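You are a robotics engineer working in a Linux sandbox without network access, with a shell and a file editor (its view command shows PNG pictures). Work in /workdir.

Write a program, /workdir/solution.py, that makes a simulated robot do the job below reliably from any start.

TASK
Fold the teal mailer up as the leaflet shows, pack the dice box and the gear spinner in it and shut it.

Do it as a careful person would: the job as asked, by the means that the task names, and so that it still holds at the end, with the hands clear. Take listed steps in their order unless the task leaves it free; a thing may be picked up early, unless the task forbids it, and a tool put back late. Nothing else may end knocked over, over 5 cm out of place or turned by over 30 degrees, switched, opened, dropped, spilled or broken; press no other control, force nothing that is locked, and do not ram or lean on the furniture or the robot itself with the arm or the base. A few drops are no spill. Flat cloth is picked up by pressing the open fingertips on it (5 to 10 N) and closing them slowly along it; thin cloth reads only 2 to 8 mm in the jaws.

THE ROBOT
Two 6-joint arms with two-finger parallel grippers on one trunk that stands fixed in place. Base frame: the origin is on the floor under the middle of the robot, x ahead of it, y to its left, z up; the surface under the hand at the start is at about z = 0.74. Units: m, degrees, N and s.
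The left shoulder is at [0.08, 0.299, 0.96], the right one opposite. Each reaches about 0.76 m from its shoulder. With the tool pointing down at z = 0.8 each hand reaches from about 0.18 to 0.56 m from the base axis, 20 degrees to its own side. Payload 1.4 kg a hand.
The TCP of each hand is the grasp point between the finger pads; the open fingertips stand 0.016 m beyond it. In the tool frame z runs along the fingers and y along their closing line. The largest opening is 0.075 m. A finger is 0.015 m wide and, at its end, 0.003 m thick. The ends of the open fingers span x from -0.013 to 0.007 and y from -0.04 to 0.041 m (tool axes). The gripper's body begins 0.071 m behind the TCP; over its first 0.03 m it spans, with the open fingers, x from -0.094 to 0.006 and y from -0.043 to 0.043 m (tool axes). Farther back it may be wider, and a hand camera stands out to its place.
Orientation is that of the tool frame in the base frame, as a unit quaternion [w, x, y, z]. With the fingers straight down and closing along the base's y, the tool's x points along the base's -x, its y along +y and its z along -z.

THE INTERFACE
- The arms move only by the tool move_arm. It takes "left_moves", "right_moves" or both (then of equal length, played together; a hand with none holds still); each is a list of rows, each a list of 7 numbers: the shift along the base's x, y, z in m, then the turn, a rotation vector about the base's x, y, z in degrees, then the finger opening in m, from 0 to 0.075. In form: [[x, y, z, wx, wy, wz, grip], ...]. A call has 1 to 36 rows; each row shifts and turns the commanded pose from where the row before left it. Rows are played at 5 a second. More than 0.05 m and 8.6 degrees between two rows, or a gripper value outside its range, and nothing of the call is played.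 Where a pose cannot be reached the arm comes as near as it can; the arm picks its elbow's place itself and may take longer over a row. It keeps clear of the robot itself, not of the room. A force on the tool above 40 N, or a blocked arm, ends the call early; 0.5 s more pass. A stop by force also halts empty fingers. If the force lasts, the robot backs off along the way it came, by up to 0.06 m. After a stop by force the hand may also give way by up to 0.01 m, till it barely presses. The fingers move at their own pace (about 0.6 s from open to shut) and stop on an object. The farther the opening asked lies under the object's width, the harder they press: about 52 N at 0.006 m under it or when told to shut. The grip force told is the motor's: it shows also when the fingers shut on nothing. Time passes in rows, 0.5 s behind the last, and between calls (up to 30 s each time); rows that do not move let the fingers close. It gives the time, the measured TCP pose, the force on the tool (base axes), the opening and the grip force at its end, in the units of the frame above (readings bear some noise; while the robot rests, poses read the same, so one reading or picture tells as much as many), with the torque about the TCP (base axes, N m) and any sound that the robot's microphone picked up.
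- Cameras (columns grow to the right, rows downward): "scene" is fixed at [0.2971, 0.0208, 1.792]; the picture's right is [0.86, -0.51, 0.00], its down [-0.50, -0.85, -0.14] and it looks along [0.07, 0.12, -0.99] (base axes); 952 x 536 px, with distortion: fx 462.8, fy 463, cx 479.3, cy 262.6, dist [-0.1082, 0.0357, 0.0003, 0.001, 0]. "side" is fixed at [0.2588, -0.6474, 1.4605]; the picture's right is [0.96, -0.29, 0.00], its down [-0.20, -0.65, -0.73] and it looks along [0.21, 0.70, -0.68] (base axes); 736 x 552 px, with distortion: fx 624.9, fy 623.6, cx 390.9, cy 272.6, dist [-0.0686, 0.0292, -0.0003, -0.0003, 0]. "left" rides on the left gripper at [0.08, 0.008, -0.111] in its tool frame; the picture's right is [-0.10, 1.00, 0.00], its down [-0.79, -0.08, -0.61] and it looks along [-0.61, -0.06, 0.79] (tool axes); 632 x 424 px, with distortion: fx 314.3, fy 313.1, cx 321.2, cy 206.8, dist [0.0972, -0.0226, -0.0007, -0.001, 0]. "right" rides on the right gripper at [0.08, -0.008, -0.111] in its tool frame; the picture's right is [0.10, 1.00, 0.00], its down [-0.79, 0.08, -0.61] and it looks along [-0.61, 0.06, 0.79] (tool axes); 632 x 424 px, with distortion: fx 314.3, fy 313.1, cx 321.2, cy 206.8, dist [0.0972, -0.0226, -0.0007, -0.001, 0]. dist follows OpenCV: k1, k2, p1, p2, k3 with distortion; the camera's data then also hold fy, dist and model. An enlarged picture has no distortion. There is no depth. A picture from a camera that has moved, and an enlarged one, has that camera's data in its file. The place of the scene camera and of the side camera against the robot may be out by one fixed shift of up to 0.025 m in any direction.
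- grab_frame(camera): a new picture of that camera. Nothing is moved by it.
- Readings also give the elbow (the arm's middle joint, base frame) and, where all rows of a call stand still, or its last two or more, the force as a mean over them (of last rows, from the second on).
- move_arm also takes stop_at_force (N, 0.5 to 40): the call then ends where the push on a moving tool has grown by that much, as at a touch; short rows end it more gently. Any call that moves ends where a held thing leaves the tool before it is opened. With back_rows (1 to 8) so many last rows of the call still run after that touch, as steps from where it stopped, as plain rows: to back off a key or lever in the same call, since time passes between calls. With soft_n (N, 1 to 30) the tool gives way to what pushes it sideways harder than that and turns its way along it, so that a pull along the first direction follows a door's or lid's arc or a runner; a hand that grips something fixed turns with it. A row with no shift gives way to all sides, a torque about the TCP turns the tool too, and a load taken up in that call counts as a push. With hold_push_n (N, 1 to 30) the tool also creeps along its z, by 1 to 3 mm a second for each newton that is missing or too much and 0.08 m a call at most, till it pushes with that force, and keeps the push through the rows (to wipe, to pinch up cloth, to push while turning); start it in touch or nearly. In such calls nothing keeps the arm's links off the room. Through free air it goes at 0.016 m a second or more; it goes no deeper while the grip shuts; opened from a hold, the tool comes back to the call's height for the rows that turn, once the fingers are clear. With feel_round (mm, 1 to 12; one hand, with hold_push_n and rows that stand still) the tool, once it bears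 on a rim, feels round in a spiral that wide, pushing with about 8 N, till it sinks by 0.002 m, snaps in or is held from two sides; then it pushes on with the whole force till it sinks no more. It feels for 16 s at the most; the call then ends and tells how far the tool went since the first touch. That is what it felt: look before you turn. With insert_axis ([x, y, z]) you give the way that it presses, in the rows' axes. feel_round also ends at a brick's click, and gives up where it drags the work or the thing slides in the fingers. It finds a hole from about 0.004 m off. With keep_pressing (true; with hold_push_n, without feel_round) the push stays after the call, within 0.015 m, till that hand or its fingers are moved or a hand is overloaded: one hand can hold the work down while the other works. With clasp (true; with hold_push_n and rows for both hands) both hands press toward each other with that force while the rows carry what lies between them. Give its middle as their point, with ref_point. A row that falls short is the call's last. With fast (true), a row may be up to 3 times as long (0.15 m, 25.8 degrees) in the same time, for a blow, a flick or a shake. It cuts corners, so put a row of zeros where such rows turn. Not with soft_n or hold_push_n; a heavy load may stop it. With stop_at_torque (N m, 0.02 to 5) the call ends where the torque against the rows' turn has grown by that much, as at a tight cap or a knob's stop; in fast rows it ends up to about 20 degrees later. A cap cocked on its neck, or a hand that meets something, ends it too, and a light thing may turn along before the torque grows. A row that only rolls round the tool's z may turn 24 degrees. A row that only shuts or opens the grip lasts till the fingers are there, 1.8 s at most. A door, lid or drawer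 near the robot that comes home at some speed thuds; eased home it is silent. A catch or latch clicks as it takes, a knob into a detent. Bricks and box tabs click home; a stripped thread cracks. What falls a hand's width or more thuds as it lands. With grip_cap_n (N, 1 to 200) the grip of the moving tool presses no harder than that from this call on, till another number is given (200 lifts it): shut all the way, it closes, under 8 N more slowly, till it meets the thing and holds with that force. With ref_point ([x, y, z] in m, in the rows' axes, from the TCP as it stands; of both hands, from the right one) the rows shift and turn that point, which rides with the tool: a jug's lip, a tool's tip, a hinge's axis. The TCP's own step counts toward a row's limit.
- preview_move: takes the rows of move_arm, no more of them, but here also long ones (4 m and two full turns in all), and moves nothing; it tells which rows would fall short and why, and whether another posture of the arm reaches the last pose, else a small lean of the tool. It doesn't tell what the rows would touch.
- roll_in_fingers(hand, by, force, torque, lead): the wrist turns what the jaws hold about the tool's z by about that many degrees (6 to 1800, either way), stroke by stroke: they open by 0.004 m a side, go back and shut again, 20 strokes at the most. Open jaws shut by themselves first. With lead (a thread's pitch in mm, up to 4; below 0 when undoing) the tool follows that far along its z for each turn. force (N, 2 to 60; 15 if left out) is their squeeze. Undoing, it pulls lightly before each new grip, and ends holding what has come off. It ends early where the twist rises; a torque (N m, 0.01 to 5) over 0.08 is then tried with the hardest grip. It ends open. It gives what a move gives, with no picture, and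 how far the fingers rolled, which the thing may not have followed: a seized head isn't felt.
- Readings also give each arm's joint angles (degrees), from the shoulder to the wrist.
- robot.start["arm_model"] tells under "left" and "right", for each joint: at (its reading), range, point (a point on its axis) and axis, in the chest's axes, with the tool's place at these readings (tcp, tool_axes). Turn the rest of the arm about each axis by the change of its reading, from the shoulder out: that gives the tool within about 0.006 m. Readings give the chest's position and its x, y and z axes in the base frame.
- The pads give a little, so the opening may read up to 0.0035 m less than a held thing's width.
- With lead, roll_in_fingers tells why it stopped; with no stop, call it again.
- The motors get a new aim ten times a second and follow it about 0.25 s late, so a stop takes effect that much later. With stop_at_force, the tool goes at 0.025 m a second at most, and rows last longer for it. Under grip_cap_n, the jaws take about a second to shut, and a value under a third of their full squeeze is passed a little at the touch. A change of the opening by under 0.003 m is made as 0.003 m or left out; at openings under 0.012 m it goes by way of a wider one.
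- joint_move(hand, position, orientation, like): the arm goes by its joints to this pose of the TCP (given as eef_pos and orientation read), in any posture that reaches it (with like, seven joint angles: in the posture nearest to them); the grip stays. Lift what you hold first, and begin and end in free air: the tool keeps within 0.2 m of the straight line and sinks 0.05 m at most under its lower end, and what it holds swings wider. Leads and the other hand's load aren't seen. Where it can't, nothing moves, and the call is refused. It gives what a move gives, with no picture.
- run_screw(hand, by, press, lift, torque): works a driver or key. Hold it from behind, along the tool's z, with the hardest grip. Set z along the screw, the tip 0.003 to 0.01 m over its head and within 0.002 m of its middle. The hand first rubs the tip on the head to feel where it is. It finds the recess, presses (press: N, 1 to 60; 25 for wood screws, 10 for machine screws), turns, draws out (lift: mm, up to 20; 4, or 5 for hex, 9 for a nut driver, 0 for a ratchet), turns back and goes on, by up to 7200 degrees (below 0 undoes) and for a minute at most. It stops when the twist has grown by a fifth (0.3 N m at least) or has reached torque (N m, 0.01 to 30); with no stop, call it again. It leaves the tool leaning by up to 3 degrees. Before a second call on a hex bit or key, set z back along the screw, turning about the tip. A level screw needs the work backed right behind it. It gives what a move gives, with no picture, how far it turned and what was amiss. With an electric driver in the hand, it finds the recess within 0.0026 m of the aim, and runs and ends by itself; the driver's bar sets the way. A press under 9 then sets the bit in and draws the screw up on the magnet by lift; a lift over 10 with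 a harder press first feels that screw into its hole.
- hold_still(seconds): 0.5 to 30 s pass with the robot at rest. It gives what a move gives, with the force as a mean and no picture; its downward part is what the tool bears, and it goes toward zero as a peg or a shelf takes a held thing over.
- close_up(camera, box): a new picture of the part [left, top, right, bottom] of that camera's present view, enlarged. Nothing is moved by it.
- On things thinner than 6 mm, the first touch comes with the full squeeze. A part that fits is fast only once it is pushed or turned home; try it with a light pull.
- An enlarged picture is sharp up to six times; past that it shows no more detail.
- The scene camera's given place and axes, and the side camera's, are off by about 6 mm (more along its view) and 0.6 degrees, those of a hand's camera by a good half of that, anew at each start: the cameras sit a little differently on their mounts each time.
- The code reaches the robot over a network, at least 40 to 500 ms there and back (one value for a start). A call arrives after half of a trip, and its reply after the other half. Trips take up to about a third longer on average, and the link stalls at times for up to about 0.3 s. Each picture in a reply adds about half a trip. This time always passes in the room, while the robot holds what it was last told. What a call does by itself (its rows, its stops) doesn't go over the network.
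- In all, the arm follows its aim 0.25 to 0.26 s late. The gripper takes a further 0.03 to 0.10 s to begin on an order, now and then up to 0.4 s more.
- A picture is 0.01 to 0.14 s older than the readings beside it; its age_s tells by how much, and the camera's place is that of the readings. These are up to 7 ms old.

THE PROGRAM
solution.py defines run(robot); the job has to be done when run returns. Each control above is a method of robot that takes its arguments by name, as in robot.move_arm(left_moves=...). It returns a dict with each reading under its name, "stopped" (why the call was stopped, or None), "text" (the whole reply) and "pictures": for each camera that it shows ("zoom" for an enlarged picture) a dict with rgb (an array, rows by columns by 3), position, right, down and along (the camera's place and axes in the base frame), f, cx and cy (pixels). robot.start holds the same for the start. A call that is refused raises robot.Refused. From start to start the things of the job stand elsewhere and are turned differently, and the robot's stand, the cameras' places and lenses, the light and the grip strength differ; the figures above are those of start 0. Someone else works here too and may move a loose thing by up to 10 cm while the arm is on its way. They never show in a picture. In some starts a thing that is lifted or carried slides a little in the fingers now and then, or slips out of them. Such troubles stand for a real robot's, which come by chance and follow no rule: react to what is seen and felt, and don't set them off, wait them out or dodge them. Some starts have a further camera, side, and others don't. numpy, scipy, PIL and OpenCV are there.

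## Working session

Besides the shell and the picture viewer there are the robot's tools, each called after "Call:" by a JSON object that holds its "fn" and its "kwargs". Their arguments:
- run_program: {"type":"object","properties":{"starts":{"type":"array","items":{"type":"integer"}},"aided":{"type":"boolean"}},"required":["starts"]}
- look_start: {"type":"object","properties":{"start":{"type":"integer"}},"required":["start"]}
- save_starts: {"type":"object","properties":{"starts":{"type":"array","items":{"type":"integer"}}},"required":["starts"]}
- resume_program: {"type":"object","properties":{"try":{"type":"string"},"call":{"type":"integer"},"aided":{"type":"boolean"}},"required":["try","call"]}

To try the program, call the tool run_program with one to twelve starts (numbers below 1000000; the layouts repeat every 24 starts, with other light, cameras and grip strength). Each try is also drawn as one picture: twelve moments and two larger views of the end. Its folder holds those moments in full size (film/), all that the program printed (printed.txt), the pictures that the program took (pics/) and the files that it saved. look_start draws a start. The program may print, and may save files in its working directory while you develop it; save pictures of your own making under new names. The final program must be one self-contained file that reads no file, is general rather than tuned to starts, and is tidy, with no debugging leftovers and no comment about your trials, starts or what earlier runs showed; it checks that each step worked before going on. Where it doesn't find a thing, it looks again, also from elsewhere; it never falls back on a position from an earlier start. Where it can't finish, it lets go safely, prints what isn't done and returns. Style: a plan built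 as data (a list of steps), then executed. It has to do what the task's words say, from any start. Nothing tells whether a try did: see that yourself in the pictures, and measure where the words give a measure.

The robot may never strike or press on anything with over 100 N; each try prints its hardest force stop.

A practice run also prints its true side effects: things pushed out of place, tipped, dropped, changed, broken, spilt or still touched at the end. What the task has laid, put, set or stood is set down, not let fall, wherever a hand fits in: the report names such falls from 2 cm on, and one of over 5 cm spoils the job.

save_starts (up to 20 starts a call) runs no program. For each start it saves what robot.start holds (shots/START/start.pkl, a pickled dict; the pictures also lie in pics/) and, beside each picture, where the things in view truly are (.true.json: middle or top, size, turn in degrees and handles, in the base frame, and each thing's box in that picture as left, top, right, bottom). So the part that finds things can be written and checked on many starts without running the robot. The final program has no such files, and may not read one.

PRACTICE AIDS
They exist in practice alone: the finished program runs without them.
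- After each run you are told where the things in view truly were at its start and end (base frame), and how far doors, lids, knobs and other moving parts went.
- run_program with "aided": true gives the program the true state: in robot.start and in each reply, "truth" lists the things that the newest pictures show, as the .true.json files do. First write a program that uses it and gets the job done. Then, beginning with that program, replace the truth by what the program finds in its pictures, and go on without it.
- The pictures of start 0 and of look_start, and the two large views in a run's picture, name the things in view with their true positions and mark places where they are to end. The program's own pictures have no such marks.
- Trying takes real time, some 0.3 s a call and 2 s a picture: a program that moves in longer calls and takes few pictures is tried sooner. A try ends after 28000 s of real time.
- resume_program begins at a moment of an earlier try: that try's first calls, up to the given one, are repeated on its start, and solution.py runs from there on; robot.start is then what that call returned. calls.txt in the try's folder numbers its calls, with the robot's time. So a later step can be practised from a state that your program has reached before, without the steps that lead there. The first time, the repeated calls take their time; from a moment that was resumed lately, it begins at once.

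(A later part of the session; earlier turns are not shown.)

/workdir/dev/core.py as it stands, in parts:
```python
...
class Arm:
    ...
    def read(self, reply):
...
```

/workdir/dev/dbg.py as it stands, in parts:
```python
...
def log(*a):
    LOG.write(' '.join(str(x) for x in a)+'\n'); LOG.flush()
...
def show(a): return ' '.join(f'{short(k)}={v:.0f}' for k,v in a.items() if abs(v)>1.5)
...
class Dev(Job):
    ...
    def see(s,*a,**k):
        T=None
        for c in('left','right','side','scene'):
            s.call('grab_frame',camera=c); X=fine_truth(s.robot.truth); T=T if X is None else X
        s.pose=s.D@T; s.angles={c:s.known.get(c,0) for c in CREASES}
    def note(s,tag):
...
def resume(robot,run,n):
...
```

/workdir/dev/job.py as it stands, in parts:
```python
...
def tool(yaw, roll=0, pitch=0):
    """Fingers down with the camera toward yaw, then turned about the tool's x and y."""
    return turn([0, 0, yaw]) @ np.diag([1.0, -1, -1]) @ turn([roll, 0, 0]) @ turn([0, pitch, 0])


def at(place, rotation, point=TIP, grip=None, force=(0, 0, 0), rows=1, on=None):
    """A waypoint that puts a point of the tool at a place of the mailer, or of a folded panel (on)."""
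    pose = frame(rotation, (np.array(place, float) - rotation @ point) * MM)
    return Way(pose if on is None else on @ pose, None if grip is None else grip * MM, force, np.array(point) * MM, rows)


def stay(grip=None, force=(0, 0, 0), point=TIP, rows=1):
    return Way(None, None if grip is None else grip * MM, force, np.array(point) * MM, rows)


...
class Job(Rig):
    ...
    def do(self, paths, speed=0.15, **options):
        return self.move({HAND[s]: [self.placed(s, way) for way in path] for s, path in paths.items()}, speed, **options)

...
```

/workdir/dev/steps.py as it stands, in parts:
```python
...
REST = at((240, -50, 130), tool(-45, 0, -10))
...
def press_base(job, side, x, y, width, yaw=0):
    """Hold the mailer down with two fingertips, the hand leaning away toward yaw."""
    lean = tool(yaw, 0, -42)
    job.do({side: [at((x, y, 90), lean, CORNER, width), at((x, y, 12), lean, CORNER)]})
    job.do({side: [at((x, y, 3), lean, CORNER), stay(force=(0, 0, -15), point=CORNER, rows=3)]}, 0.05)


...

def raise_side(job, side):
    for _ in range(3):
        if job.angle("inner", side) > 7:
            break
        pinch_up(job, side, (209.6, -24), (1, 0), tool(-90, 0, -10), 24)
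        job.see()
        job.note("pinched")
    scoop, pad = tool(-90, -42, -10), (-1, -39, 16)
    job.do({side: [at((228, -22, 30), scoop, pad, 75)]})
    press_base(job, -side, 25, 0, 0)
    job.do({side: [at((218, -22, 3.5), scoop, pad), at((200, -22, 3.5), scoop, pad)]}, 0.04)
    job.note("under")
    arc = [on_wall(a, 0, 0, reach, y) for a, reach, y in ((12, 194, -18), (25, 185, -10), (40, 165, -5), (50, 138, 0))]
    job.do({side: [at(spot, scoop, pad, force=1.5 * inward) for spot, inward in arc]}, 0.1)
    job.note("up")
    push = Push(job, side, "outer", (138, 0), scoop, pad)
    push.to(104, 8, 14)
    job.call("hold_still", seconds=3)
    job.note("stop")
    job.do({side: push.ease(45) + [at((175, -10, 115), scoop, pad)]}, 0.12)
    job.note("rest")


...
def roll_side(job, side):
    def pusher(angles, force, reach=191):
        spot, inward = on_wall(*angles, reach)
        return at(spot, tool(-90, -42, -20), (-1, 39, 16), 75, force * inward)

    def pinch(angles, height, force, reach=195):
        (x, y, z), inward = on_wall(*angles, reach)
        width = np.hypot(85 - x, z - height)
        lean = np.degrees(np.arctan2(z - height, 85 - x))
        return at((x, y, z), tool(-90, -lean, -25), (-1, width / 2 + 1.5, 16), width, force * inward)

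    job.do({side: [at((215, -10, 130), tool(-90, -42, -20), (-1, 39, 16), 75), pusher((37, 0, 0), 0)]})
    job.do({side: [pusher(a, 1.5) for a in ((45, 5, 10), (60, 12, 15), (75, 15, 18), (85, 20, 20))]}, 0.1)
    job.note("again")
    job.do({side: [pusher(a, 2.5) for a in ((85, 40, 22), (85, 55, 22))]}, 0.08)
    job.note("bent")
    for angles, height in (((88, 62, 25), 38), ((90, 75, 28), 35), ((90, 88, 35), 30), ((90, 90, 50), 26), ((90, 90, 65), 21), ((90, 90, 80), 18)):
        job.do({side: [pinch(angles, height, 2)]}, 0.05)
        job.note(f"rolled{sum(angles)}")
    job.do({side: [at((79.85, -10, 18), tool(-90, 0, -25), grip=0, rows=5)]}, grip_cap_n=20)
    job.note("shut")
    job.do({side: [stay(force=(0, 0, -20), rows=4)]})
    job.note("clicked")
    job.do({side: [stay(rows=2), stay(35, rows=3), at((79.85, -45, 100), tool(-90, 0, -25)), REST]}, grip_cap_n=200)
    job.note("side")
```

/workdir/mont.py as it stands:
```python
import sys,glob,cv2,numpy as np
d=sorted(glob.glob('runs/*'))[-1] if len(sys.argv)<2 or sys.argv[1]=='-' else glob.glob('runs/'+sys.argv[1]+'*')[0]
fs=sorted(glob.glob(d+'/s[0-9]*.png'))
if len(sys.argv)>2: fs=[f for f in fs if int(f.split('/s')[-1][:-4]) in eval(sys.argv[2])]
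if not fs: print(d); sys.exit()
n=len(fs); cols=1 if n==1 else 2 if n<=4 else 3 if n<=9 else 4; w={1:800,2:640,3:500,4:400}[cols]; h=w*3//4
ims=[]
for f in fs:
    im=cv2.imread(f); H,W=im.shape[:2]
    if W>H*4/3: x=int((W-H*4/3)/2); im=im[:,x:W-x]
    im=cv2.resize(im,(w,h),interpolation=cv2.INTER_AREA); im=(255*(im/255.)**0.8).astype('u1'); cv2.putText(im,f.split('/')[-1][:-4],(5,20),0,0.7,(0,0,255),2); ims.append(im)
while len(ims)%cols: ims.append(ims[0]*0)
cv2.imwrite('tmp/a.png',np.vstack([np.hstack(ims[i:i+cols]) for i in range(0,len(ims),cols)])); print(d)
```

View /workdir/tmp/a.png

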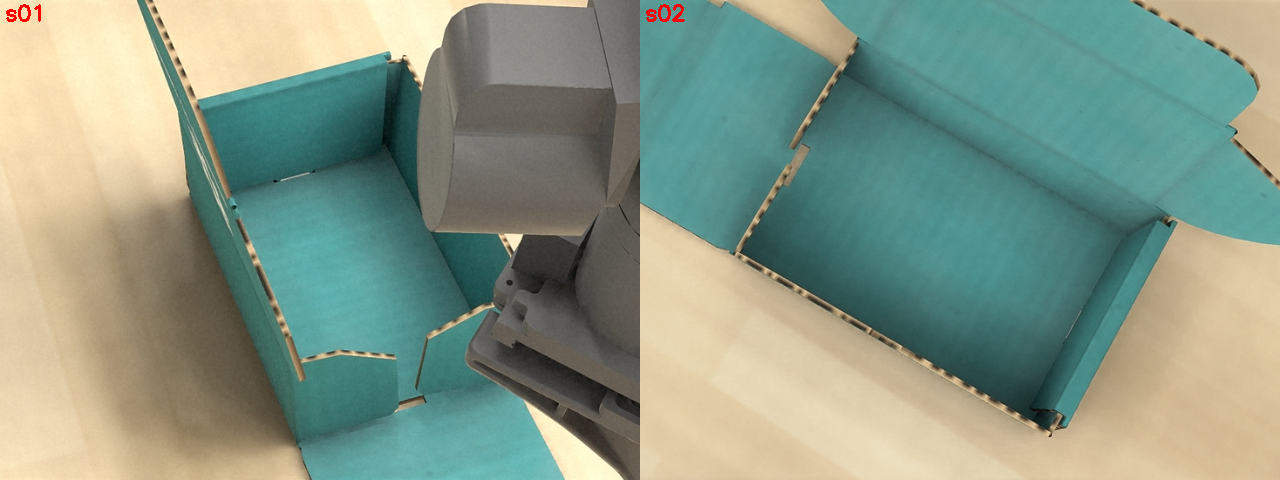

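```bash
cd /workdir; cat dev/dbg.py; cat exp/f1.py; cat rl.sh mk.sh; cat runs/041_start22/log.txt | tail -40
```

```text
import pickle, os, time, glob
from PIL import Image
np.set_printoptions(precision=4, suppress=True, linewidth=200)
LOG=open('log.txt','w') if __name__!='offline' else None
def log(*a):
    LOG.write(' '.join(str(x) for x in a)+'\n'); LOG.flush()
def short(n): return ''.join(w[0] for w in n.split()) if ' ' in n else n
def show(a): return ' '.join(f'{short(k)}={v:.0f}' for k,v in a.items() if abs(v)>1.5)
def true_angles(truth):
    return {t['name'][12:].replace(' wall top',' top').replace(' wall','').replace('lid wing','wing').replace('tuck flap','tuck'):t['now'] for t in truth if 'now' in t}
def fine_truth(truth):
    m=[t for t in truth if t['name']=='teal mailer']
    if not m: return None
    m=m[0]; R=turn([0,0,m['yaw']])[:2,:2]
    ref={'right outer wall':(83.2,0),'left outer wall':(-83.2,0),'front wall':(0,-51.5),'back wall':(0,51.5)}
    A=[(0,0)]; B=[m['centre'][:2]]
    for t in truth:
        if t['name'][12:] in ref: A.append(np.array(ref[t['name'][12:]])*MM); B.append(t['pivot'][:2])
    A=np.array(A,float); B=np.array(B,float); a=(A-A.mean(0))@R.T; c=B-B.mean(0)
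    d=(a[:,0]*c[:,1]-a[:,1]*c[:,0]).sum()/((a*a).sum()+0.01); R=turn([0,0,m['yaw']+np.degrees(d)])
    return frame(R,[*(B.mean(0)-R[:2,:2]@A.mean(0)),0.74])
STD=('stops so far','time','left_','right_','chest','left joints allow','right joints allow','taken')
class Spy:
    def __init__(s,robot,n=0): s._r=robot; s.start=robot.start; s.Refused=robot.Refused; s.n=n; s.truth=robot.start.get('truth',[]); s.t=0
    def __getattr__(s,name):
        def f(**kw):
            r=getattr(s._r,name)(**kw); s.n+=1; s.truth=r.get('truth',s.truth); s.t=r.get('time',s.t)
            ex=[l for l in r['text'].split('\n') if not l.startswith(STD) and name not in('close_up','preview_move')]
            if ex or r['stopped']: log('   !!',s.n,name,r['stopped'] or '',' / '.join(ex)[:300])
            return r
        return f
def pack(o):
    if type(o).__module__==Rig.__module__: return {'__cls':type(o).__name__,'d':pack(o.__dict__)}
    if isinstance(o,dict): return {k:pack(v) for k,v in o.items()}
    if isinstance(o,(list,tuple)): return type(o)(pack(v) for v in o)
    return o
def unpack(o):
    if isinstance(o,dict) and '__cls' in o:
        c=globals()[o['__cls']]; x=c.__new__(c); x.__dict__.update(unpack(o['d'])); return x
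    if isinstance(o,dict): return {k:unpack(v) for k,v in o.items()}
    if isinstance(o,(list,tuple)): return type(o)(unpack(v) for v in o)
    return o
class Dev(Job):
    nsnap=0; snaps=()
    def call(s,name,**kw):
        r=Rig.call(s,name,**kw); s.known={**getattr(s,'known',{}),**true_angles(s.robot.truth)}; os.makedirs('ck',exist_ok=True)
        pickle.dump((s.robot.n,s.robot.truth,pack({k:v for k,v in s.__dict__.items() if k not in('robot','fixed','reply','snaps')})),open(f'ck/{s.robot.n}.pkl','wb'))
        return r
    def see(s,*a,**k):
        T=None
        for c in('left','right','side','scene'):
            s.call('grab_frame',camera=c); X=fine_truth(s.robot.truth); T=T if X is None else X
        s.pose=s.D@T; s.angles={c:s.known.get(c,0) for c in CREASES}
    def note(s,tag):
        T=fine_truth(s.robot.truth); D=np.eye(4) if T is None else inverse(s.pose)@s.D@T; m=[t for t in s.robot.truth if t['name']=='teal mailer']
        F=lambda h:(s.arms[h].force@s.pose[:3,:3]).round(0)
        now=true_angles(s.robot.truth); old=s.__dict__.setdefault('told',{}); ch={k:v for k,v in now.items() if abs(v-old.get(k,0))>0.9}; old.update(ch); V=lambda v:','.join(str(int(round(x))) for x in v); H=''
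        for sd,h in HAND.items():
            p=s.where(sd)
            if np.abs(p-old.get(h,0)).max()>2 and p[0]<225: H+=f" {h[0].upper()}({V(p)}) F({V(F(h))}) w{s.arms[h].width/MM:.0f}"; old[h]=p
        z=[(round(t['centre'][2]*1000-741),t['tilt']) for t in m]
        log(f"\n[{s.robot.n}] {s.robot.t:.0f}s {tag}: {' '.join(f'{short(k)}={v:.0f}' for k,v in ch.items())} | d{V([*D[:2,3]/MM,turn_of(D[:3,:3])[2]])}{'' if z==[(0,0)] else z}{H}")
        for t,*a in s.snaps:
            if t==tag: s.snap(*a)
    def trace(s,p,goal,angle):
        v=s.where(p.side,p.point)-p.hinge; LOG.write(f'{goal:.0f}>{angle:.0f} f{p.force:.1f} r{np.linalg.norm(np.cross(v,p.axis)):.0f}; ')
    def snap(s,cam,p=(0,0,50),half=170):
        s.nsnap+=1
        if cam in SIDES: r=s.call('grab_frame',camera=cam); rgb=r['pictures'][cam]['rgb']
        else:
            v=s.fixed[cam]; P=apply(s.pose,np.array(p)*MM); u=v.project(P); hp=half*MM*v.f[0]/np.linalg.norm(P-v.pose[:3,3]); H,W=v.rgb.shape[:2]
            r=s.call('close_up',camera=cam,box=[int(max(0,u[0]-hp)),int(max(0,u[1]-hp*.75)),int(min(W,u[0]+hp)),int(min(H,u[1]+hp*.75))]); rgb=r['pictures']['zoom']['rgb']
        Image.fromarray(rgb).save(f's{s.nsnap:02d}.png'); LOG.write(f'snap{s.nsnap} ')
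def resume(robot,run,n):
    d=glob.glob(f'/workdir/runs/{run}*')[0]; s=Dev.__new__(Dev)
    if run=='010':
        s.__dict__.update(unpack(pickle.load(open(d+'/ck_cal.pkl','rb'))[1])); truth=[]; s.pose=s.M; s.D=s.M@inverse(frame(turn([0,0,-84.8]),[0.38,0.0372,0.74]))
        for a in s.arms.values(): a.load=np.zeros(6)
    else:
        m=max(k for k in (int(os.path.basename(f)[:-4]) for f in glob.glob(d+'/ck/*.pkl')) if k<=n)
        _,truth,st=pickle.load(open(f'{d}/ck/{m}.pkl','rb')); s.__dict__.update(unpack(st))
    s.robot=Spy(robot,n); s.robot.truth=truth; s.nsnap=0
    s0=pickle.load(open(f'/workdir/shots/{int(d.split("start")[-1])}/start.pkl','rb')); s.fixed={c:View(s0['pictures'][c]) for c in('scene','side') if c in s0['pictures']}
    return s
def place(x,y,yaw): return frame(turn([0,0,yaw]),[x,y,TABLE])
def spring(b,h):
    "force the tool exerts (mailer axes), from the joint lag"
    a=b.arms[h]; qc,_=a.solve(a.aim,a.q); tau=(qc-a.q-a.push)*a.STIFFNESS; T,J=a.jacobian(a.q); Jp=J[:3]+np.cross(J[3:].T,0.016*T[:3,2]).T
    w=1/np.array([.3,.8,.6,.05,.06,.05]); return (np.linalg.lstsq(Jp.T*w[:,None],tau*w,rcond=None)[0]@b.pose[:3,:3]).round(1)

def guard(f):
    def g(robot):
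        import traceback
        try: f(robot)
        except Exception as e: log('CRASH',repr(e),[(x.name,x.lineno) for x in traceback.extract_tb(e.__traceback__)][1:])
    return g
def run(robot):
    j=resume(robot,'040',267); side=1
    j.snaps=[('end','side',(30,0,30),150),('end','scene',(30,0,30),150)]
    j.do({side: [at((79.85, -10, 16), tool(-90, 0, -25), grip=0, rows=5)]}); j.note('shut'); log(j.reply['text'])
    j.do({side: [stay(35, rows=3), at((79.85, -45, 100), tool(-90, 0, -25)), REST]}); j.note('side')
    let_go_back(j,-1); j.see(); j.note('end'); log(show(j.angles))
    lean=tool(-90,0,-10); a=j.arms['right']
    j.do({1:[at((200,-40,40),lean,grip=0),at((200,-40,1),lean)]},.1)
    for f in(15,18,20,22,24,27):
        j.do({1:[stay(force=(0,0,-f),rows=2)]}); f0=a.force.copy(); j.do({1:[stay(force=(0,0,-f))]}); log(f,f0,a.force,(gap(a.aim,a.reading)[:3]*1000).round())
        if a.force[2]<8: break
d=$(python3 mont.py "$@"); echo $d; grep -v '^$' $d/log.txt | cut -c1-260
cat dev/core.py dev/model.py dev/job.py dev/steps.py dev/dbg.py exp/$1.py > solution.py; echo "run=guard(run)" >> solution.py

[268] 421s shut: ri=106 ro=90 rt=74 back=87 | d4,3,1[(1, 0)] R(82,-8,23) F(3,-4,4) w9
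time: 421.2
left_eef_pos: [0.4255, 0.0696, 0.7919]
left_orientation: [0.292, -0.003, 0.956, -0.026]
left_force: [1.7, -1.0, 10.1]
left_ft_torque: [0.1, -0.35, -0.03]
left_width: 0.002
left_gripper_force: 52.4
left_joint angles: [35.6, 30.9, 0.0, 114.7, 4.3, 106.6, 31.5]
left_elbow: [0.1861, 0.209, 1.1869]
right_eef_pos: [0.4062, -0.0853, 0.7769]
right_orientation: [0.212, -0.005, 0.977, -0.001]
right_force: [-3.6, -2.9, 4.0]
right_ft_torque: [0.13, -0.25, 0.18]
right_width: 0.0088
right_gripper_force: 53.1
right_joint angles: [34.2, 33.5, 0.0, 110.9, 14.9, 103.5, 31.0]
right_elbow: [0.1971, -0.2071, 1.1799]
right joints allow a turn about the tool's z of: [80.0, -40.0]
chest position: [-0.0002, -0.0003, 0.9601]
chest axes: [[1.0, 0.0, 0.0002], [0.0, 1.0, 0.0001], [-0.0002, -0.0001, 1.0]]

[269] 425s side: ri=105 | d4,3,1[(1, 0)]

[274] 429s end:  | d0,0,0
snap1 snap2 front=83 back=87 lid=-8 lfe=92 lbe=88 rfe=89 rbe=90 rw=6 ro=90 rt=74 ri=105
15 [ 0.7  0.1 15. ] [-1.1 -0.2 13.9] [-23.  -7. -22.]
18 [ 0.1 -0.7 16.7] [ 0.4 -0.1 16.4] [-28.  -8. -27.]
20 [-0.2  0.1 18.1] [-0.3 -1.  19. ] [-31.  -9. -30.]
22 [ 1.8  1.2 22.3] [ 1.2 -0.1 23.1] [-40. -11. -34.]
24 [ 1.2 -0.3 24.2] [ 0.8 -0.6 25.8] [-44. -13. -37.]
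27 [ 0.   0.4 27.6] [ 0.1 -0.3 27.5] [-47. -13. -41.]
```

```bash
cd /workdir; cat dev/off.py; wc dev/sim.py; cat dev/dbg_old.py | head -90
```

```text
# offline harness: exec this, then use start()/ck()
__name__='offline'
import sys,time
for f in('core','model','sim','job','steps'): exec(compile(open(f'/workdir/dev/{f}.py').read(),f,'exec'))
np.set_printoptions(precision=3,suppress=True,linewidth=200)
Arm.ERROR_MEAN=Arm.ERROR_MEAN*0
def short(n): return ''.join(w[0] for w in n.split()) if ' ' in n else n
def show(a): return ' '.join(f'{short(k)}={v:.0f}' for k,v in a.items() if abs(v)>1.5)
class Off(Job):
    err=np.zeros(3); quiet=False; marks=None
    def see(s,*a,**k):
        T=s.robot.pose; yaw=np.degrees(np.arctan2(T[1,0],T[0,0])); e=s.err*np.random.randn(3)
        s.pose=frame(turn([0,0,yaw+e[2]]),[*(T[:2,3]+e[:2]*MM),TABLE]); s.angles=s.robot.angles
    def note(s,tag):
        r=s.robot; D=inverse(s.pose)@r.pose; s.marks=(s.marks or {})|{tag:len(r.frames)}
        if not s.quiet: print(f'[{len(r.frames)}] {tag}: {show(r.angles)} | d{(D[:3,3]/MM).round(0)} {turn_of(D[:3,:3]).round(0)} R{s.where(1).round(0)} L{s.where(-1).round(0)}\n      ',r.contacts().replace('right ','r').replace('left ','l'))
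    def trace(s,p,goal,angle):
        v=s.where(p.side,p.point)-p.hinge
        if not s.quiet: print(f'{goal:.0f}>{angle:.0f} f{p.force:.1f} r{np.linalg.norm(np.cross(v,p.axis)):.0f}',end='; ')
    def rows(s,arm,poses,grips,loads):
        r=Job.rows(s,arm,poses,grips,loads); m=np.degrees(np.minimum(arm.goal-arm.limits[:,0],arm.limits[:,1]-arm.goal))
        if m.min()<6 and not s.quiet: print('   near limit',arm.side,np.degrees(arm.goal).round(0))
        return r
def _rows_to(s,arm,q,grip):
    r=Job.rows_to(s,arm,q,grip); P=apply(arm.aim,np.array([[85,0,-118],[0,0,16],[-94,43,-80],[-94,-43,-80],[0,60,-70],[0,-60,-70]])*MM)
    c=(np.linalg.norm(np.maximum(P[:,[0,2]]-[.165,.86],0),axis=1)-[.027,0,0,0,0,0]).min(); s.body=min(getattr(s,'body',9),c); return r
Off.rows_to=_rows_to
_note=Off.note
def _n(s,tag):
    if getattr(s,'body',9)<.025 and not s.quiet: print('   BODY margin',round(s.body*1000))
    s.body=9; _note(s,tag)
Off.note=_n
def place(x,y,yaw): return frame(turn([0,0,yaw]),[x,y,TABLE])
def start(**k):
    j=Off(Sim(**k)); j.see(); j.do({1:[REST],-1:[REST]},.3); j.robot.frames=[]; j.robot.touch={}; return j
def film(j,a=0,b=None,**k):
    g=lambda x:(j.marks or {}).get(x,0) if isinstance(x,str) else x
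    j.robot.strip('/workdir/tmp/a.png',max(0,g(a)-1),g(b),**k)
class Dry(Job):
    "kinematics only: margins of the aims to joint limits and body"
    def __init__(s,pose,angles={}):
        st=pickle.load(open('/workdir/shots/22/start.pkl','rb')); s.arms={h:Arm(st,h) for h in SIDES}; s.pose=place(*pose); s.angles={c:angles.get(c,0) for c in CREASES}; s.m={}; s.tag='0'
        for h,sg in(('left',1),('right',-1)): a=s.arms[h]; a.aim=frame(np.diag([-1.,1,-1]),[.3,sg*.33,.95]); a.q=a.goal=a.solve(a.aim,a.q0,200)[0]
        P=s.pose; s.pose=place(.42,0,-90); s.do({1:[REST],-1:[REST]}); s.m={}; s.pose=P
    def rows_to(s,arm,q,grip):
        r=_rows_to(s,arm,q,grip); m=np.degrees(np.minimum(q-arm.limits[:,0],arm.limits[:,1]-q)); k=arm.side[0]
        for key,v in[(k+str(j+1),m[j]) for j in range(6)]+[('body',s.body*1000)]:
            if v<s.m.get(key,(999,))[0]: s.m[key]=(v,s.tag)
        s.body=9; return r
    def play(s,rows,**k):
        for h in rows: a=s.arms[h]; a.q=a.goal.copy(); a.width=max(a.grip,.003) if a.grip!=.045 else .064; a.reading=a.chain(a.q)[0]
        return True
    def call(s,*a,**k): pass
    def see(s,*a,**k): pass
    def settle(s,*a,**k): pass
    def trace(s,*a): pass
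    def note(s,tag): s.tag=tag
def dry(f,pose,angles={},lim=15):
    j=Dry(pose,angles)
    try: f(j); e=''
    except OutOfReach as x: e=f'OUT after {j.tag}: {x}'
    print(pose,' '.join(f'{k}:{v:.0f}>{t}' for k,(v,t) in j.m.items() if v<(30 if k in('body','apart') else lim)),e)
_G={}
def apart(qL,wL,qR,wR):
    "least distance (mm) between the two arms' hulls"
    if not _G:
        s=Sim(); _G.update(s=s,L=[s.m.geom(n).id for n in s.meshes if n[:2]=='L.'],R=[s.m.geom(n).id for n in s.meshes if n[:2]=='R.'])
    s=_G['s']; d=s.d
    for h,q,w in(('left',qL,wL),('right',qR,wR)): d.qpos[s.qa[h]]=q; d.qpos[s.fa[h]]=w/2
    mujoco.mj_kinematics(s.m,d); best=(99,'')
    for a in _G['L']:
        for b in _G['R']:
            if np.linalg.norm(d.geom_xpos[a]-d.geom_xpos[b])-s.m.geom_rbound[a]-s.m.geom_rbound[b]<best[0]/1000:
                x=mujoco.mj_geomDistance(s.m,d,a,b,.099,None)*1000
                if x<best[0] and x!=0: best=(x,s.m.geom(a).name+'~'+s.m.geom(b).name)
    return best
def _track(cls):
    old_rows,old_play=cls.rows_to,cls.play
    def rows_to(s,arm,q,grip):
        r=old_rows(s,arm,q,grip); s.__dict__.setdefault('tr',{}).setdefault(arm.side,[]).extend([(q.copy(),grip)]*len(r)); return r
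    def play(s,rows,**k):
        tr=s.__dict__.pop('tr',{}); last=s.__dict__.setdefault('lastq',{h:(a.q,a.grip) for h,a in s.arms.items()})
        for i in range(max(len(v) for v in tr.values())):
            for h,v in tr.items(): last[h]=v[min(i,len(v)-1)]
            x=apart(*last['left'],*last['right'])
            if cls is Dry:
                if x[0]<s.m.get('apart',(999,))[0]: s.m['apart']=(x[0],s.tag+'/'+x[1])
            else: s.near=min(getattr(s,'near',(99,'')),x)
        return old_play(s,rows,**k)
    cls.rows_to,cls.play=rows_to,play
_track(Dry); _track(Off)
_note2=Off.note
def _n2(s,tag):
    if getattr(s,'near',(99,))[0]<25 and not s.quiet: print(f'   APART {s.near[0]:.0f} {s.near[1]}')
    s.near=(99,''); _note2(s,tag)
Off.note=_n2
  144   784 13179 dev/sim.py

import pickle, os, time
from PIL import Image
np.set_printoptions(precision=4, suppress=True, linewidth=200)
LOG=open('log.txt','w') if __name__!='offline' else None
def log(*a):
    LOG.write(' '.join(str(x) for x in a)+'\n'); LOG.flush()
def truth_pose(truth):
    m=[t for t in truth if t['name']=='teal mailer'][0]
    return frame(turn([0,0,m['yaw']]),[*m['centre'][:2],0.74])
def angles(truth):
    ab=lambda n:''.join(w[0] for w in n.split()[2:]) if 'lid' not in n else 'lid' if n.endswith('lid') else n.split()[2][0]+'wing'
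    return ' '.join(sorted(f"{ab(t['name'])}={t['now']:.0f}" for t in truth if 'now' in t and abs(t['now'])>0.6))+' | '+' '.join(f"{t['centre'][0]*1000:.0f},{t['centre'][1]*1000:.0f},{t['centre'][2]*1000-741:.0f} y{t['yaw']:.0f} t{t['tilt']}" for t in truth if t['name']=='teal mailer')
STD=('time','left_','right_','chest','left joints allow','right joints allow','taken')
class Spy:
    def __init__(s,robot,n=0): s._r=robot; s.start=robot.start; s.Refused=robot.Refused; s.n=n; s.truth=[]; s.t=0
    def __getattr__(s,name):
        def f(**kw):
            r=getattr(s._r,name)(**kw); s.n+=1; s.truth=r.get('truth',s.truth); s.t=r.get('time',s.t)
            ex=[l for l in r['text'].split('\n') if not l.startswith(STD) and name not in('close_up','preview_move')]
            if ex or r['stopped']: log('   !!',s.n,name,r['stopped'] or '',' / '.join(ex)[:300])
            return r
        return f
def TOOL(yaw,roll=0,pitch=0):
    "tool down; its x (camera side) at yaw degrees in the mailer frame; then tilted about own x / y"
    return turn([0,0,yaw])@np.diag([1.,-1,-1])@turn([roll,0,0])@turn([0,pitch,0])
TIP=np.array([-1,0,16.])
def pack(o):
    if type(o).__module__==Rig.__module__: return {'__cls':type(o).__name__,'d':pack(o.__dict__)}
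    if isinstance(o,dict): return {k:pack(v) for k,v in o.items()}
    if isinstance(o,(list,tuple)): return type(o)(pack(v) for v in o)
    return o
def unpack(o):
    if isinstance(o,dict) and '__cls' in o:
        c=globals()[o['__cls']]; x=c.__new__(c); x.__dict__.update(unpack(o['d'])); return x
    if isinstance(o,dict): return {k:unpack(v) for k,v in o.items()}
    if isinstance(o,(list,tuple)): return type(o)(unpack(v) for v in o)
    return o
class Dev(Rig):
    nsnap=0
    def P(s,p,R,tool=TIP):
        return s.M@frame(R,(np.array(p,float)-R@np.array(tool,float))*MM)
    def F(s,*f): return s.M[:3,:3]@np.array(f,float)
    def W(s,p,R,tool=TIP,w=None,f=(0,0,0),rows=1):
        return Way(None if p is None else s.P(p,R,tool),None if w is None else w*MM,s.F(*f),np.array(tool)*MM,rows)
    def at(s,h,tool=TIP):
        return (apply(inverse(s.M)@s.arms[h].pose,np.array(tool)*MM)/MM).round(1)
    def st(s,h,tag,tool=TIP):
        a=s.arms[h]; G=inverse(s.M)@a.true_pose(a.goal,a.heading)
        log(s.robot.n,tag,h[0],'at',s.at(h,tool),'err',(s.at(h,tool)-apply(G,np.array(tool)*MM)/MM).round(1),'F',(a.force@s.M[:3,:3]).round(0),'w',round(a.width*1000,1),angles(s.robot.truth))
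    def hand_view(s,h):
        v=View({'rgb':np.zeros((424,632,3),'u1'),'f':314,'cx':321,'cy':207,'right':[1,0,0],'down':[0,1,0],'along':[0,0,1],'position':[0,0,0]}); v.pose=s.arms[h].pose@s.arms[h].mount; return v
    def snap(s,cam,p=(0,0,30),half=150):
        s.nsnap+=1
        if cam in SIDES and half==150: r=s.robot.grab_frame(camera=cam); rgb=r['pictures'][cam]['rgb']
        elif cam in SIDES:
            a=s.arms[cam]; v=View(s.robot.start['pictures'][cam]) if 0 else s.hand_view(cam); P=apply(s.M,np.array(p)*MM); u=v.project(P); hp=half*MM*v.f[0]/np.linalg.norm(P-v.pose[:3,3]); H,W=v.rgb.shape[:2]
            r=s.robot.close_up(camera=cam,box=[int(max(0,u[0]-hp)),int(max(0,u[1]-hp*.75)),int(min(W,u[0]+hp)),int(min(H,u[1]+hp*.75))]); rgb=r['pictures']['zoom']['rgb']
        else:
            v=s.fixed[cam]; P=apply(s.M,np.array(p)*MM); u=v.project(P); hp=half*MM*v.f[0]/np.linalg.norm(P-v.pose[:3,3]); H,W=v.rgb.shape[:2]
            r=s.robot.close_up(camera=cam,box=[int(max(0,u[0]-hp)),int(max(0,u[1]-hp*.75)),int(min(W,u[0]+hp)),int(min(H,u[1]+hp*.75))]); rgb=r['pictures']['zoom']['rgb']
        Image.fromarray(rgb).save(f's{s.nsnap:02d}.png'); log(s.robot.n,'  snap',s.nsnap,angles(r.get('truth',[])))
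    def save(s,name):
        rb=s.robot; s.robot=None; pickle.dump((rb.n,pack(s.__dict__)),open(f'ck_{name}.pkl','wb')); s.robot=rb; log('CHECKPOINT',name,'call',rb.n)
    @classmethod
    def load(cls,robot,path):
        n,d=pickle.load(open(path,'rb')); s=cls.__new__(cls); s.__dict__.update(unpack(d)); s.robot=Spy(robot,n); s.nsnap=0
        for a in s.arms.values(): a.__dict__.setdefault('load',np.zeros(6))
        return s
def dev_start(robot,n=9):
    b=Dev(Spy(robot)); b.fixed={c:View(robot.start['pictures'][c]) for c in('scene','side')}; b.M=truth_pose(robot.start['truth'])
    DOWN=np.diag([-1.,1,-1]); park={'left':frame(DOWN,[0.25,0.42,0.95]),'right':frame(DOWN,[0.25,-0.42,0.95])}
    b.move({h:[Way(park[h],0.075)] for h in SIDES},0.2); rng=np.random.default_rng(1); S=[]
    for h,sg in(('left',1),('right',-1)):
        a=b.arms[h]; raw=[]
        while len(raw)<n:
            R=turn([0,0,rng.uniform(-90,90)-sg*35])@turn([rng.uniform(-35,35),rng.uniform(-40,15),0])@DOWN
            p=b.M[:3,3]+[rng.uniform(-0.13,0.12),sg*rng.uniform(-0.08,0.2),rng.uniform(0.09,0.17)]
            q2,e=a.solve(frame(R,p),a.q)
            if e>1e-4 or np.degrees(np.minimum(q2-a.limits[:,0],a.limits[:,1]-q2)).min()<12 or q2[2]>np.radians(155): continue
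            cp=p+R@[0.08,0,-0.111]; al=R@[-0.5,0,0.86]; hit=cp+al*(0.74-cp[2])/al[2]
            if np.linalg.norm(hit-apply(b.M,[0,0.05,0]))>0.1: continue
            b.move({h:[Way(frame(R,p),0.075)]},0.22); v=b.look(h)
            M,k,e=fit_blank(v,b.M,(45,30,20,12,8,5,3,3)); raw.append((v,a.q,a.heading,inverse(M)@v.pose,k,e,a.goal+a.push-a.q))
        m0=a.mount; a.mount,e=fit_mount([r[0] for r in raw],a.mount); log(h,'mount',gap(a.mount,m0)*1000,e,[(r[4],round(r[5],2)) for r in raw])
        S+=[(h,q,hd,0,T@inverse(a.mount)) for v,q,hd,T,k,e,l in raw if k>80 and e<0.3]
        for j in range(6):
            A=np.array([[1,r[2][j]] for r in raw]); x=np.linalg.solve(A.T@A+np.eye(2),A.T@[r[6][j] for r in raw]+[0,a.lead[1,j]]); a.lead[:,j]=x[0]+np.array([-1,1])*max(x[1],0.001)
        log('lead',np.degrees(a.lead).round(2).tolist())
        b.move({h:[Way(park[h])]},0.22)
```

```bash
cd /workdir; cat > exp/f1.py <<'E'
def run(robot):
    j=resume(robot,'041',274); side=1; j.see()
    j.snaps=[('end','side',(70,0,20),70),('start','side',(70,0,20),70)]
    j.note('start')
    lean=tool(-90,0,-15)
    j.do({1:[at((80,0,100),tool(0,0,-15),grip=0),at((80,0,68),tool(0,0,-15))]},.1)
    for f in(5,10,15,20,25):
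        j.do({1:[at((80,0,62),tool(0,0,-15),force=(0,0,-f),rows=3)]}); j.note(f'f{f}')
    j.do({1:[stay(rows=2),at((80,0,100),tool(0,0,-15)),REST]}); j.see(); j.note('end')
    for t in j.robot.truth:
        if 'right' in t['name'] and 'wall' in t['name']: log(t)
E
sh mk.sh f1
```

```text
(no output)
```

Call:
{"fn": "resume_program", "kwargs": {"try": "041_start22", "call": 274, "aided": true}}

```text
start 22: the program ran to its end; ended at 443 s after 17 calls; force stops 0; side effects: none; picture: runs/042_start22/film.png
truly, at the start (base frame, m): teal mailer middle [0.38, 0.037, 0.741], turned -85.0 degrees; dice box middle [0.351, -0.26, 0.749], turned 95.0 degrees; teal mailer inside top [0.384, 0.037, 0.743], turned -85.0 degrees; gear spinner middle [0.537, 0.261, 0.748], turned 26.0 degrees; teal mailer right inner wall middle [0.397, -0.143, 0.741], turned to -0.0 degrees (shut 90.0, open 0.0); teal mailer right wall top middle [0.394, -0.11, 0.741], turned to -0.0 degrees (shut 90.0, open 0.0); teal mailer right outer wall middle [0.391, -0.076, 0.741], turned to -0.0 degrees (shut 90.0, open 0.0); teal mailer right front ear middle [0.309, -0.072, 0.741], turned to -0.0 degrees (shut 90.0, open 0.0); teal mailer right back ear middle [0.47, -0.058, 0.741], turned to 0.0 degrees (shut 90.0, open 0.0); teal mailer front wall middle [0.299, 0.03, 0.741], turned to 0.0 degrees (shut 90.0, open 0.0); teal mailer right lid wing middle [0.551, -0.042, 0.741], turned to 0.0 degrees (shut 90.0, open 0.0); teal mailer back wall middle [0.462, 0.045, 0.741], turned to -0.0 degrees (shut 90.0, open 0.0); teal mailer lid middle [0.542, 0.052, 0.741], turned to -0.0 degrees (shut 90.0, open 0.0); teal mailer left inner wall middle [0.364, 0.217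, 0.741], turned to -0.0 degrees (shut 90.0, open 0.0); teal mailer left front ear middle [0.291, 0.132, 0.741], turned to -0.0 degrees (shut 90.0, open 0.0); teal mailer left outer wall middle [0.37, 0.151, 0.741], turned to -0.0 degrees (shut 90.0, open 0.0)
truly, at the end (base frame, m): teal mailer middle [0.424, -0.006, 0.741], turned -88.0 degrees; dice box middle [0.351, -0.275, 0.749], turned 90.0 degrees; teal mailer inside top [0.428, -0.006, 0.743], turned -88.0 degrees; gear spinner middle [0.537, 0.261, 0.748], turned 26.0 degrees; teal mailer left inner wall middle [0.416, 0.175, 0.743], turned to 0.1 degrees (shut 90.0, open 0.0); teal mailer left wall top middle [0.417, 0.142, 0.742], turned to 0.1 degrees (shut 90.0, open 0.0); teal mailer right wall top middle [0.427, -0.086, 0.803], turned to 79.3 degrees (shut 90.0, open 0.0); teal mailer right lid wing middle [0.499, -0.097, 0.851], turned to 6.0 degrees (shut 90.0, open 0.0); teal mailer right front ear middle [0.394, -0.087, 0.773], turned to 89.4 degrees (shut 90.0, open 0.0); teal mailer left lid wing middle [0.493, 0.091, 0.85], turned to 0.0 degrees (shut 90.0, open 0.0); teal mailer left outer wall middle [0.419, 0.108, 0.742], turned to 0.8 degrees (shut 90.0, open 0.0); teal mailer right outer wall middle [0.427, -0.089, 0.772], turned to 89.6 degrees (shut 90.0, open 0.0); teal mailer left front ear middle [0.388, 0.072, 0.773], turned to 91.6 degrees (shut 90.0, open 0.0); teal mailer right inner wall middle [0.427, -0.082, 0.774], turned to 99.9 degrees (shut 90.0, open 0.0); teal mailer right back ear middle [0.46, -0.085, 0.773], turned to 89.6 degrees (shut 90.0, open 0.0); teal mailer left back ear middle [0.453, 0.076, 0.773], turned to 87.5 degrees (shut 90.0, open 0.0)
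truly, parts that move: teal mailer right inner wall turns from 90 (shut) to 0 (open) degrees: -0 at the start, -0 to 106.2 on the way, 99.9 at the end; teal mailer right wall top turns from 90 (shut) to 0 (open) degrees: -0 at the start, -0 to 86.3 on the way, 79.3 at the end; teal mailer right outer wall turns from 90 (shut) to 0 (open) degrees: -0 at the start, -0 to 90.3 on the way, 89.6 at the end; teal mailer right front ear turns from 90 (shut) to 0 (open) degrees: -0 at the start, -0 to 89.8 on the way, 89.4 at the end; teal mailer right back ear turns from 90 (shut) to 0 (open) degrees: 0 at the start, 0 to 89.6 on the way, 89.6 at the end; teal mailer front wall turns from 90 (shut) to 0 (open) degrees: 0 at the start, 0 to 83.4 on the way, 82.7 at the end; teal mailer right lid wing turns from 90 (shut) to 0 (open) degrees: 0 at the start, 0 to 6 on the way, 6 at the end; teal mailer back wall turns from 90 (shut) to 0 (open) degrees: -0 at the start, -0 to 86.9 on the way, 82 at the end
```

```bash
cd /workdir; sh rl.sh
```

```text
runs/042_start22
[278] 0s start:  | d0,0,0
snap1 
[281] 434s f5: rt=76 ri=103 back=82 | d0,0,0 R(80,-3,62) F(1,0,8) w0
[282] 436s f10:  | d0,0,0[(1, 0)]
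[283] 437s f15: rt=77 | d0,0,0[(1, 0)]
[284] 438s f20: rt=78 ri=101 | d0,0,0[(1, 0)]
[285] 439s f25: rt=79 ri=100 | d0,0,0[(1, 0)]
[290] 442s end:  | d0,0,0
snap2 {'name': 'teal mailer right wall top', 'centre': [0.427, -0.086, 0.803], 'moves': 'turns', 'axis': [-1.0, -0.04, 0.0], 'pivot': [0.427, -0.09, 0.803], 'now': 79.3, 'shut_open': [90.0, 0.0]}
{'name': 'teal mailer right outer wall', 'centre': [0.427, -0.089, 0.772], 'moves': 'turns', 'axis': [-1.0, -0.04, 0.0], 'pivot': [0.427, -0.089, 0.741], 'now': 89.6, 'shut_open': [90.0, 0.0]}
{'name': 'teal mailer right inner wall', 'centre': [0.427, -0.082, 0.774], 'handles': [[0.427, -0.082, 0.752]], 'moves': 'turns', 'axis': [-1.0, -0.04, 0.0], 'pivot': [0.427, -0.083, 0.804], 'now': 99.9, 'shut_open': [90.0, 0.0]}
```

View /workdir/tmp/a.png

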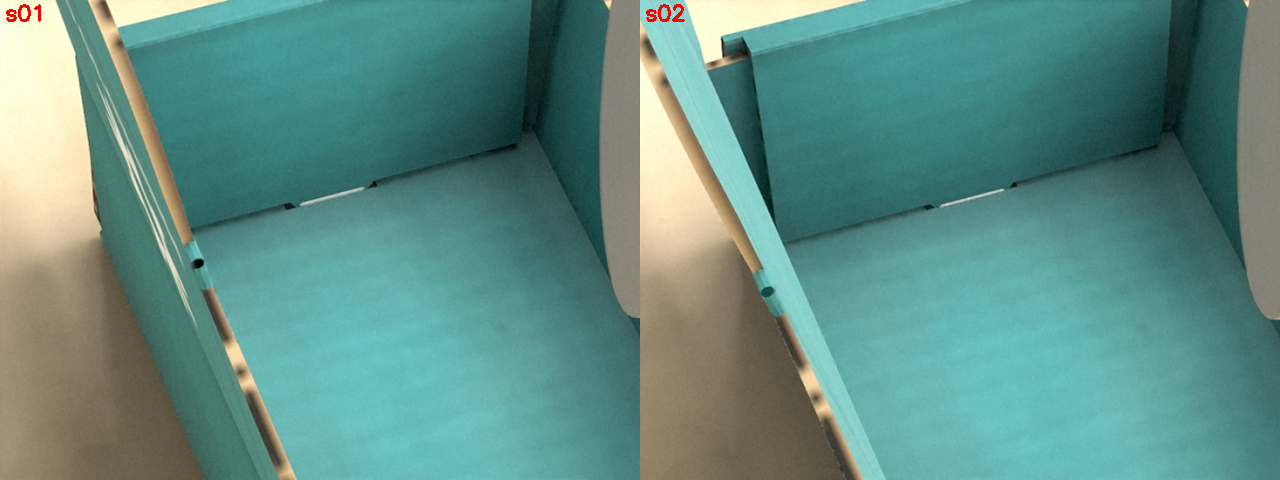

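```bash
cd /workdir; cat > exp/f1.py <<'E'
def run(robot):
    j=resume(robot,'041',274); side=1; j.see()
    j.snaps=[('end','side',(70,0,20),70),('f20','side',(70,0,40),70)]
    lean=tool(0,10,6)
    j.do({1:[at((76,-20,100),lean,grip=0),at((76,-10,70),lean)]},.1)
    for f in(5,10,15,20,25):
        j.do({1:[at((76,-10,63),lean,force=(0,0,-f),rows=3)]}); j.note(f'f{f}')
    j.do({1:[stay(rows=2),at((76,-20,100),lean),REST]}); j.see(); j.note('end')
    log(show(j.angles))
E
sh mk.sh f1
```

```text
(no output)
```

Call:
{"fn": "resume_program", "kwargs": {"try": "041_start22", "call": 274, "aided": true}}

```text
start 22: the program ran to its end; ended at 443 s after 17 calls; force stops 0; side effects: none; picture: runs/043_start22/film.png
truly, at the start (base frame, m): teal mailer middle [0.38, 0.037, 0.741], turned -85.0 degrees; dice box middle [0.351, -0.26, 0.749], turned 95.0 degrees; teal mailer inside top [0.384, 0.037, 0.743], turned -85.0 degrees; gear spinner middle [0.537, 0.261, 0.748], turned 26.0 degrees; teal mailer right inner wall middle [0.397, -0.143, 0.741], turned to -0.0 degrees (shut 90.0, open 0.0); teal mailer right wall top middle [0.394, -0.11, 0.741], turned to -0.0 degrees (shut 90.0, open 0.0); teal mailer right outer wall middle [0.391, -0.076, 0.741], turned to -0.0 degrees (shut 90.0, open 0.0); teal mailer right front ear middle [0.309, -0.072, 0.741], turned to -0.0 degrees (shut 90.0, open 0.0); teal mailer right back ear middle [0.47, -0.058, 0.741], turned to 0.0 degrees (shut 90.0, open 0.0); teal mailer front wall middle [0.299, 0.03, 0.741], turned to 0.0 degrees (shut 90.0, open 0.0); teal mailer right lid wing middle [0.551, -0.042, 0.741], turned to 0.0 degrees (shut 90.0, open 0.0); teal mailer back wall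 middle [0.462, 0.045, 0.741], turned to -0.0 degrees (shut 90.0, open 0.0); teal mailer lid middle [0.542, 0.052, 0.741], turned to -0.0 degrees (shut 90.0, open 0.0); teal mailer left inner wall middle [0.364, 0.217, 0.741], turned to -0.0 degrees (shut 90.0, open 0.0); teal mailer left front ear middle [0.291, 0.132, 0.741], turned to -0.0 degrees (shut 90.0, open 0.0); teal mailer left outer wall middle [0.37, 0.151, 0.741], turned to -0.0 degrees (shut 90.0, open 0.0)
truly, at the end (base frame, m): teal mailer middle [0.424, -0.006, 0.741], turned -87.0 degrees; dice box middle [0.351, -0.275, 0.749], turned 90.0 degrees; teal mailer inside top [0.428, -0.006, 0.743], turned -87.0 degrees; gear spinner middle [0.537, 0.261, 0.748], turned 26.0 degrees; teal mailer left inner wall middle [0.416, 0.174, 0.743], turned to 0.1 degrees (shut 90.0, open 0.0); teal mailer left wall top middle [0.417, 0.141, 0.742], turned to 0.1 degrees (shut 90.0, open 0.0); teal mailer right lid wing middle [0.488, -0.098, 0.852], turned to 6.0 degrees (shut 90.0, open 0.0); teal mailer right wall top middle [0.427, -0.086, 0.802], turned to 94.3 degrees (shut 90.0, open 0.0); teal mailer left lid wing middle [0.481, 0.091, 0.852], turned to 0.0 degrees (shut 90.0, open 0.0); teal mailer right front ear middle [0.398, -0.088, 0.771], turned to 89.4 degrees (shut 90.0, open 0.0); teal mailer right outer wall middle [0.428, -0.09, 0.772], turned to 89.6 degrees (shut 90.0, open 0.0); teal mailer left outer wall middle [0.419, 0.108, 0.742], turned to 0.8 degrees (shut 90.0, open 0.0); teal mailer left front ear middle [0.39, 0.072, 0.771], turned to 91.6 degrees (shut 90.0, open 0.0); teal mailer right inner wall middle [0.427, -0.083, 0.772], turned to 85.0 degrees (shut 90.0, open 0.0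); teal mailer left back ear middle [0.45, 0.076, 0.771], turned to 87.5 degrees (shut 90.0, open 0.0); teal mailer front wall middle [0.371, -0.009, 0.772], turned to 88.4 degrees (shut 90.0, open 0.0)
truly, parts that move: teal mailer right inner wall turns from 90 (shut) to 0 (open) degrees: -0 at the start, -0 to 104.6 on the way, 85 at the end; teal mailer right wall top turns from 90 (shut) to 0 (open) degrees: -0 at the start, -0 to 94.3 on the way, 94.3 at the end; teal mailer right outer wall turns from 90 (shut) to 0 (open) degrees: -0 at the start, -0 to 90.4 on the way, 89.6 at the end; teal mailer right front ear turns from 90 (shut) to 0 (open) degrees: -0 at the start, -0 to 90 on the way, 89.4 at the end; teal mailer right back ear turns from 90 (shut) to 0 (open) degrees: 0 at the start, 0 to 0 on the way, 0 at the end; teal mailer front wall turns from 90 (shut) to 0 (open) degrees: 0 at the start, 0 to 88.4 on the way, 88.4 at the end; teal mailer right lid wing turns from 90 (shut) to 0 (open) degrees: 0 at the start, 0 to 6 on the way, 6 at the end; teal mailer back wall turns from 90 (shut) to 0 (open) degrees: -0 at the start, -0 to 88.3 on the way, 88.3 at the end
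```

```bash
cd /workdir; sh rl.sh
```

```text
runs/043_start22
   !! 280 move_arm  heard: click
[280] 434s f5: rt=82 ri=98 front=86 back=86 | d0,0,0 R(75,-13,62) F(2,-2,5) w0
[281] 435s f10: rt=93 ri=86 front=88 back=88 | d0,0,0
[282] 436s f15: rt=94 ri=85 | d0,0,0 R(73,-14,60) F(1,-1,14) w0
[283] 438s f20:  | d0,0,0
snap1 
[285] 439s f25:  | d0,0,0
[290] 442s end:  | d0,0,0
snap2 front=88 back=88 lid=-8 lfe=92 lbe=88 rfe=89 rbe=90 rw=6 ro=90 rt=94 ri=85
```

View /workdir/tmp/a.png

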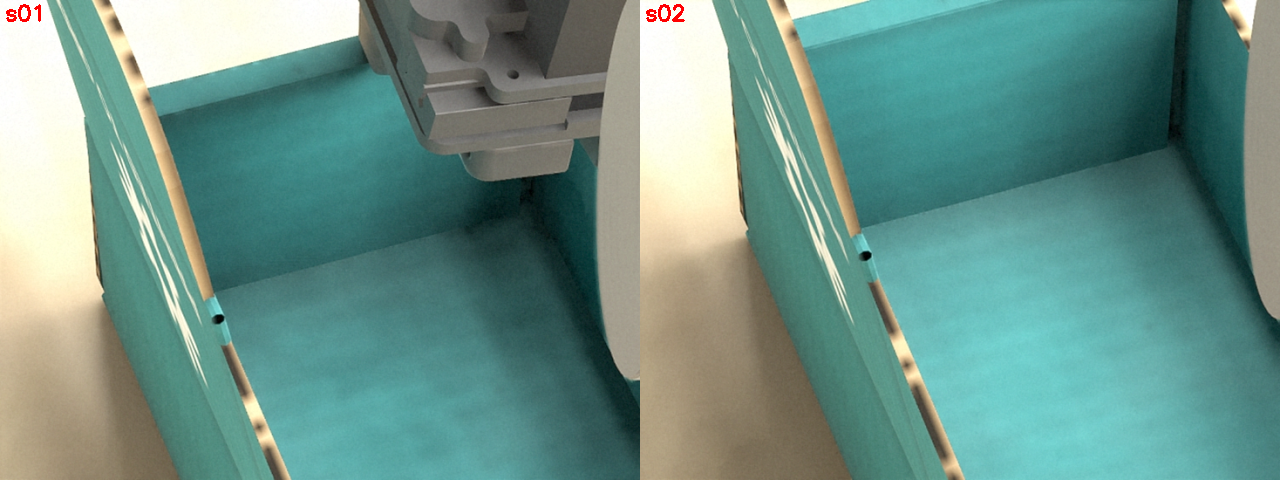

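```bash
cd /workdir
python3 - <<'E'
s=open('dev/steps.py').read()
a=s.index("    job.do({side: [at((79.85, -10, 18), tool(-90, 0, -25), grip=0, rows=5)]}, grip_cap_n=20)")
s=s[:a]+'''    job.do({side: [at((79.85, -10, 16), ASTRIDE, grip=0, rows=5)]})
    job.note("shut")
    job.do({side: [stay(35, rows=3), at((79.85, -40, 90), ASTRIDE)]})
    job.note("side")


ASTRIDE = tool(-90, 0, -25)


def click_side(job, side):
    """Press on the inner edge of the wall's top, which drives the tab into its slot."""
    lean = tool(0, 10, 6)
    job.do({side: [at((76, -25, 100), lean, grip=0), at((76, -10, 72), lean)]})
    job.do({side: [at((76, -10, 63), lean), stay(force=(0, 0, -10), rows=4)]}, 0.05)
    job.note("pressed")
    job.do({side: [stay(rows=2), at((76, -20, 100), lean), REST]})


def hold_side(job, side):
    job.do({side: [at((79.85, -40, 100), ASTRIDE, grip=35), at((79.85, -10, 35), ASTRIDE)]})
    job.do({side: [stay(0, rows=5), stay(force=(0, 0, -10), rows=2)]})
    job.note("side held")


def let_go_side(job, side):
    job.do({side: [stay(rows=2), stay(35, rows=3), at((79.85, -40, 100), ASTRIDE), REST]})
'''
s=s.replace('''def raise_side(job, side):''','''def raise_side(job, side, hold):''').replace('''    press_base(job, -side, 25, 0, 0)
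    job.do({side: [at((218''','''    hold()
    job.do({side: [at((218''')
open('dev/steps.py','w').write(s)
E
cat > exp/f1.py <<'E'
def run(robot):
    j=resume(robot,'043',290); side=-1; j.see()
    j.snaps=[('end','scene',(0,0,40),150),('rolled245','scene',(-40,0,40),150)]
    raise_side(j,side,lambda:hold_side(j,-side))
    roll_side(j,side); click_side(j,side); let_go_side(j,-side)
    j.see(); j.note('end')
    log(show(j.angles))
E
sh mk.sh f1
```

```text
(no output)
```

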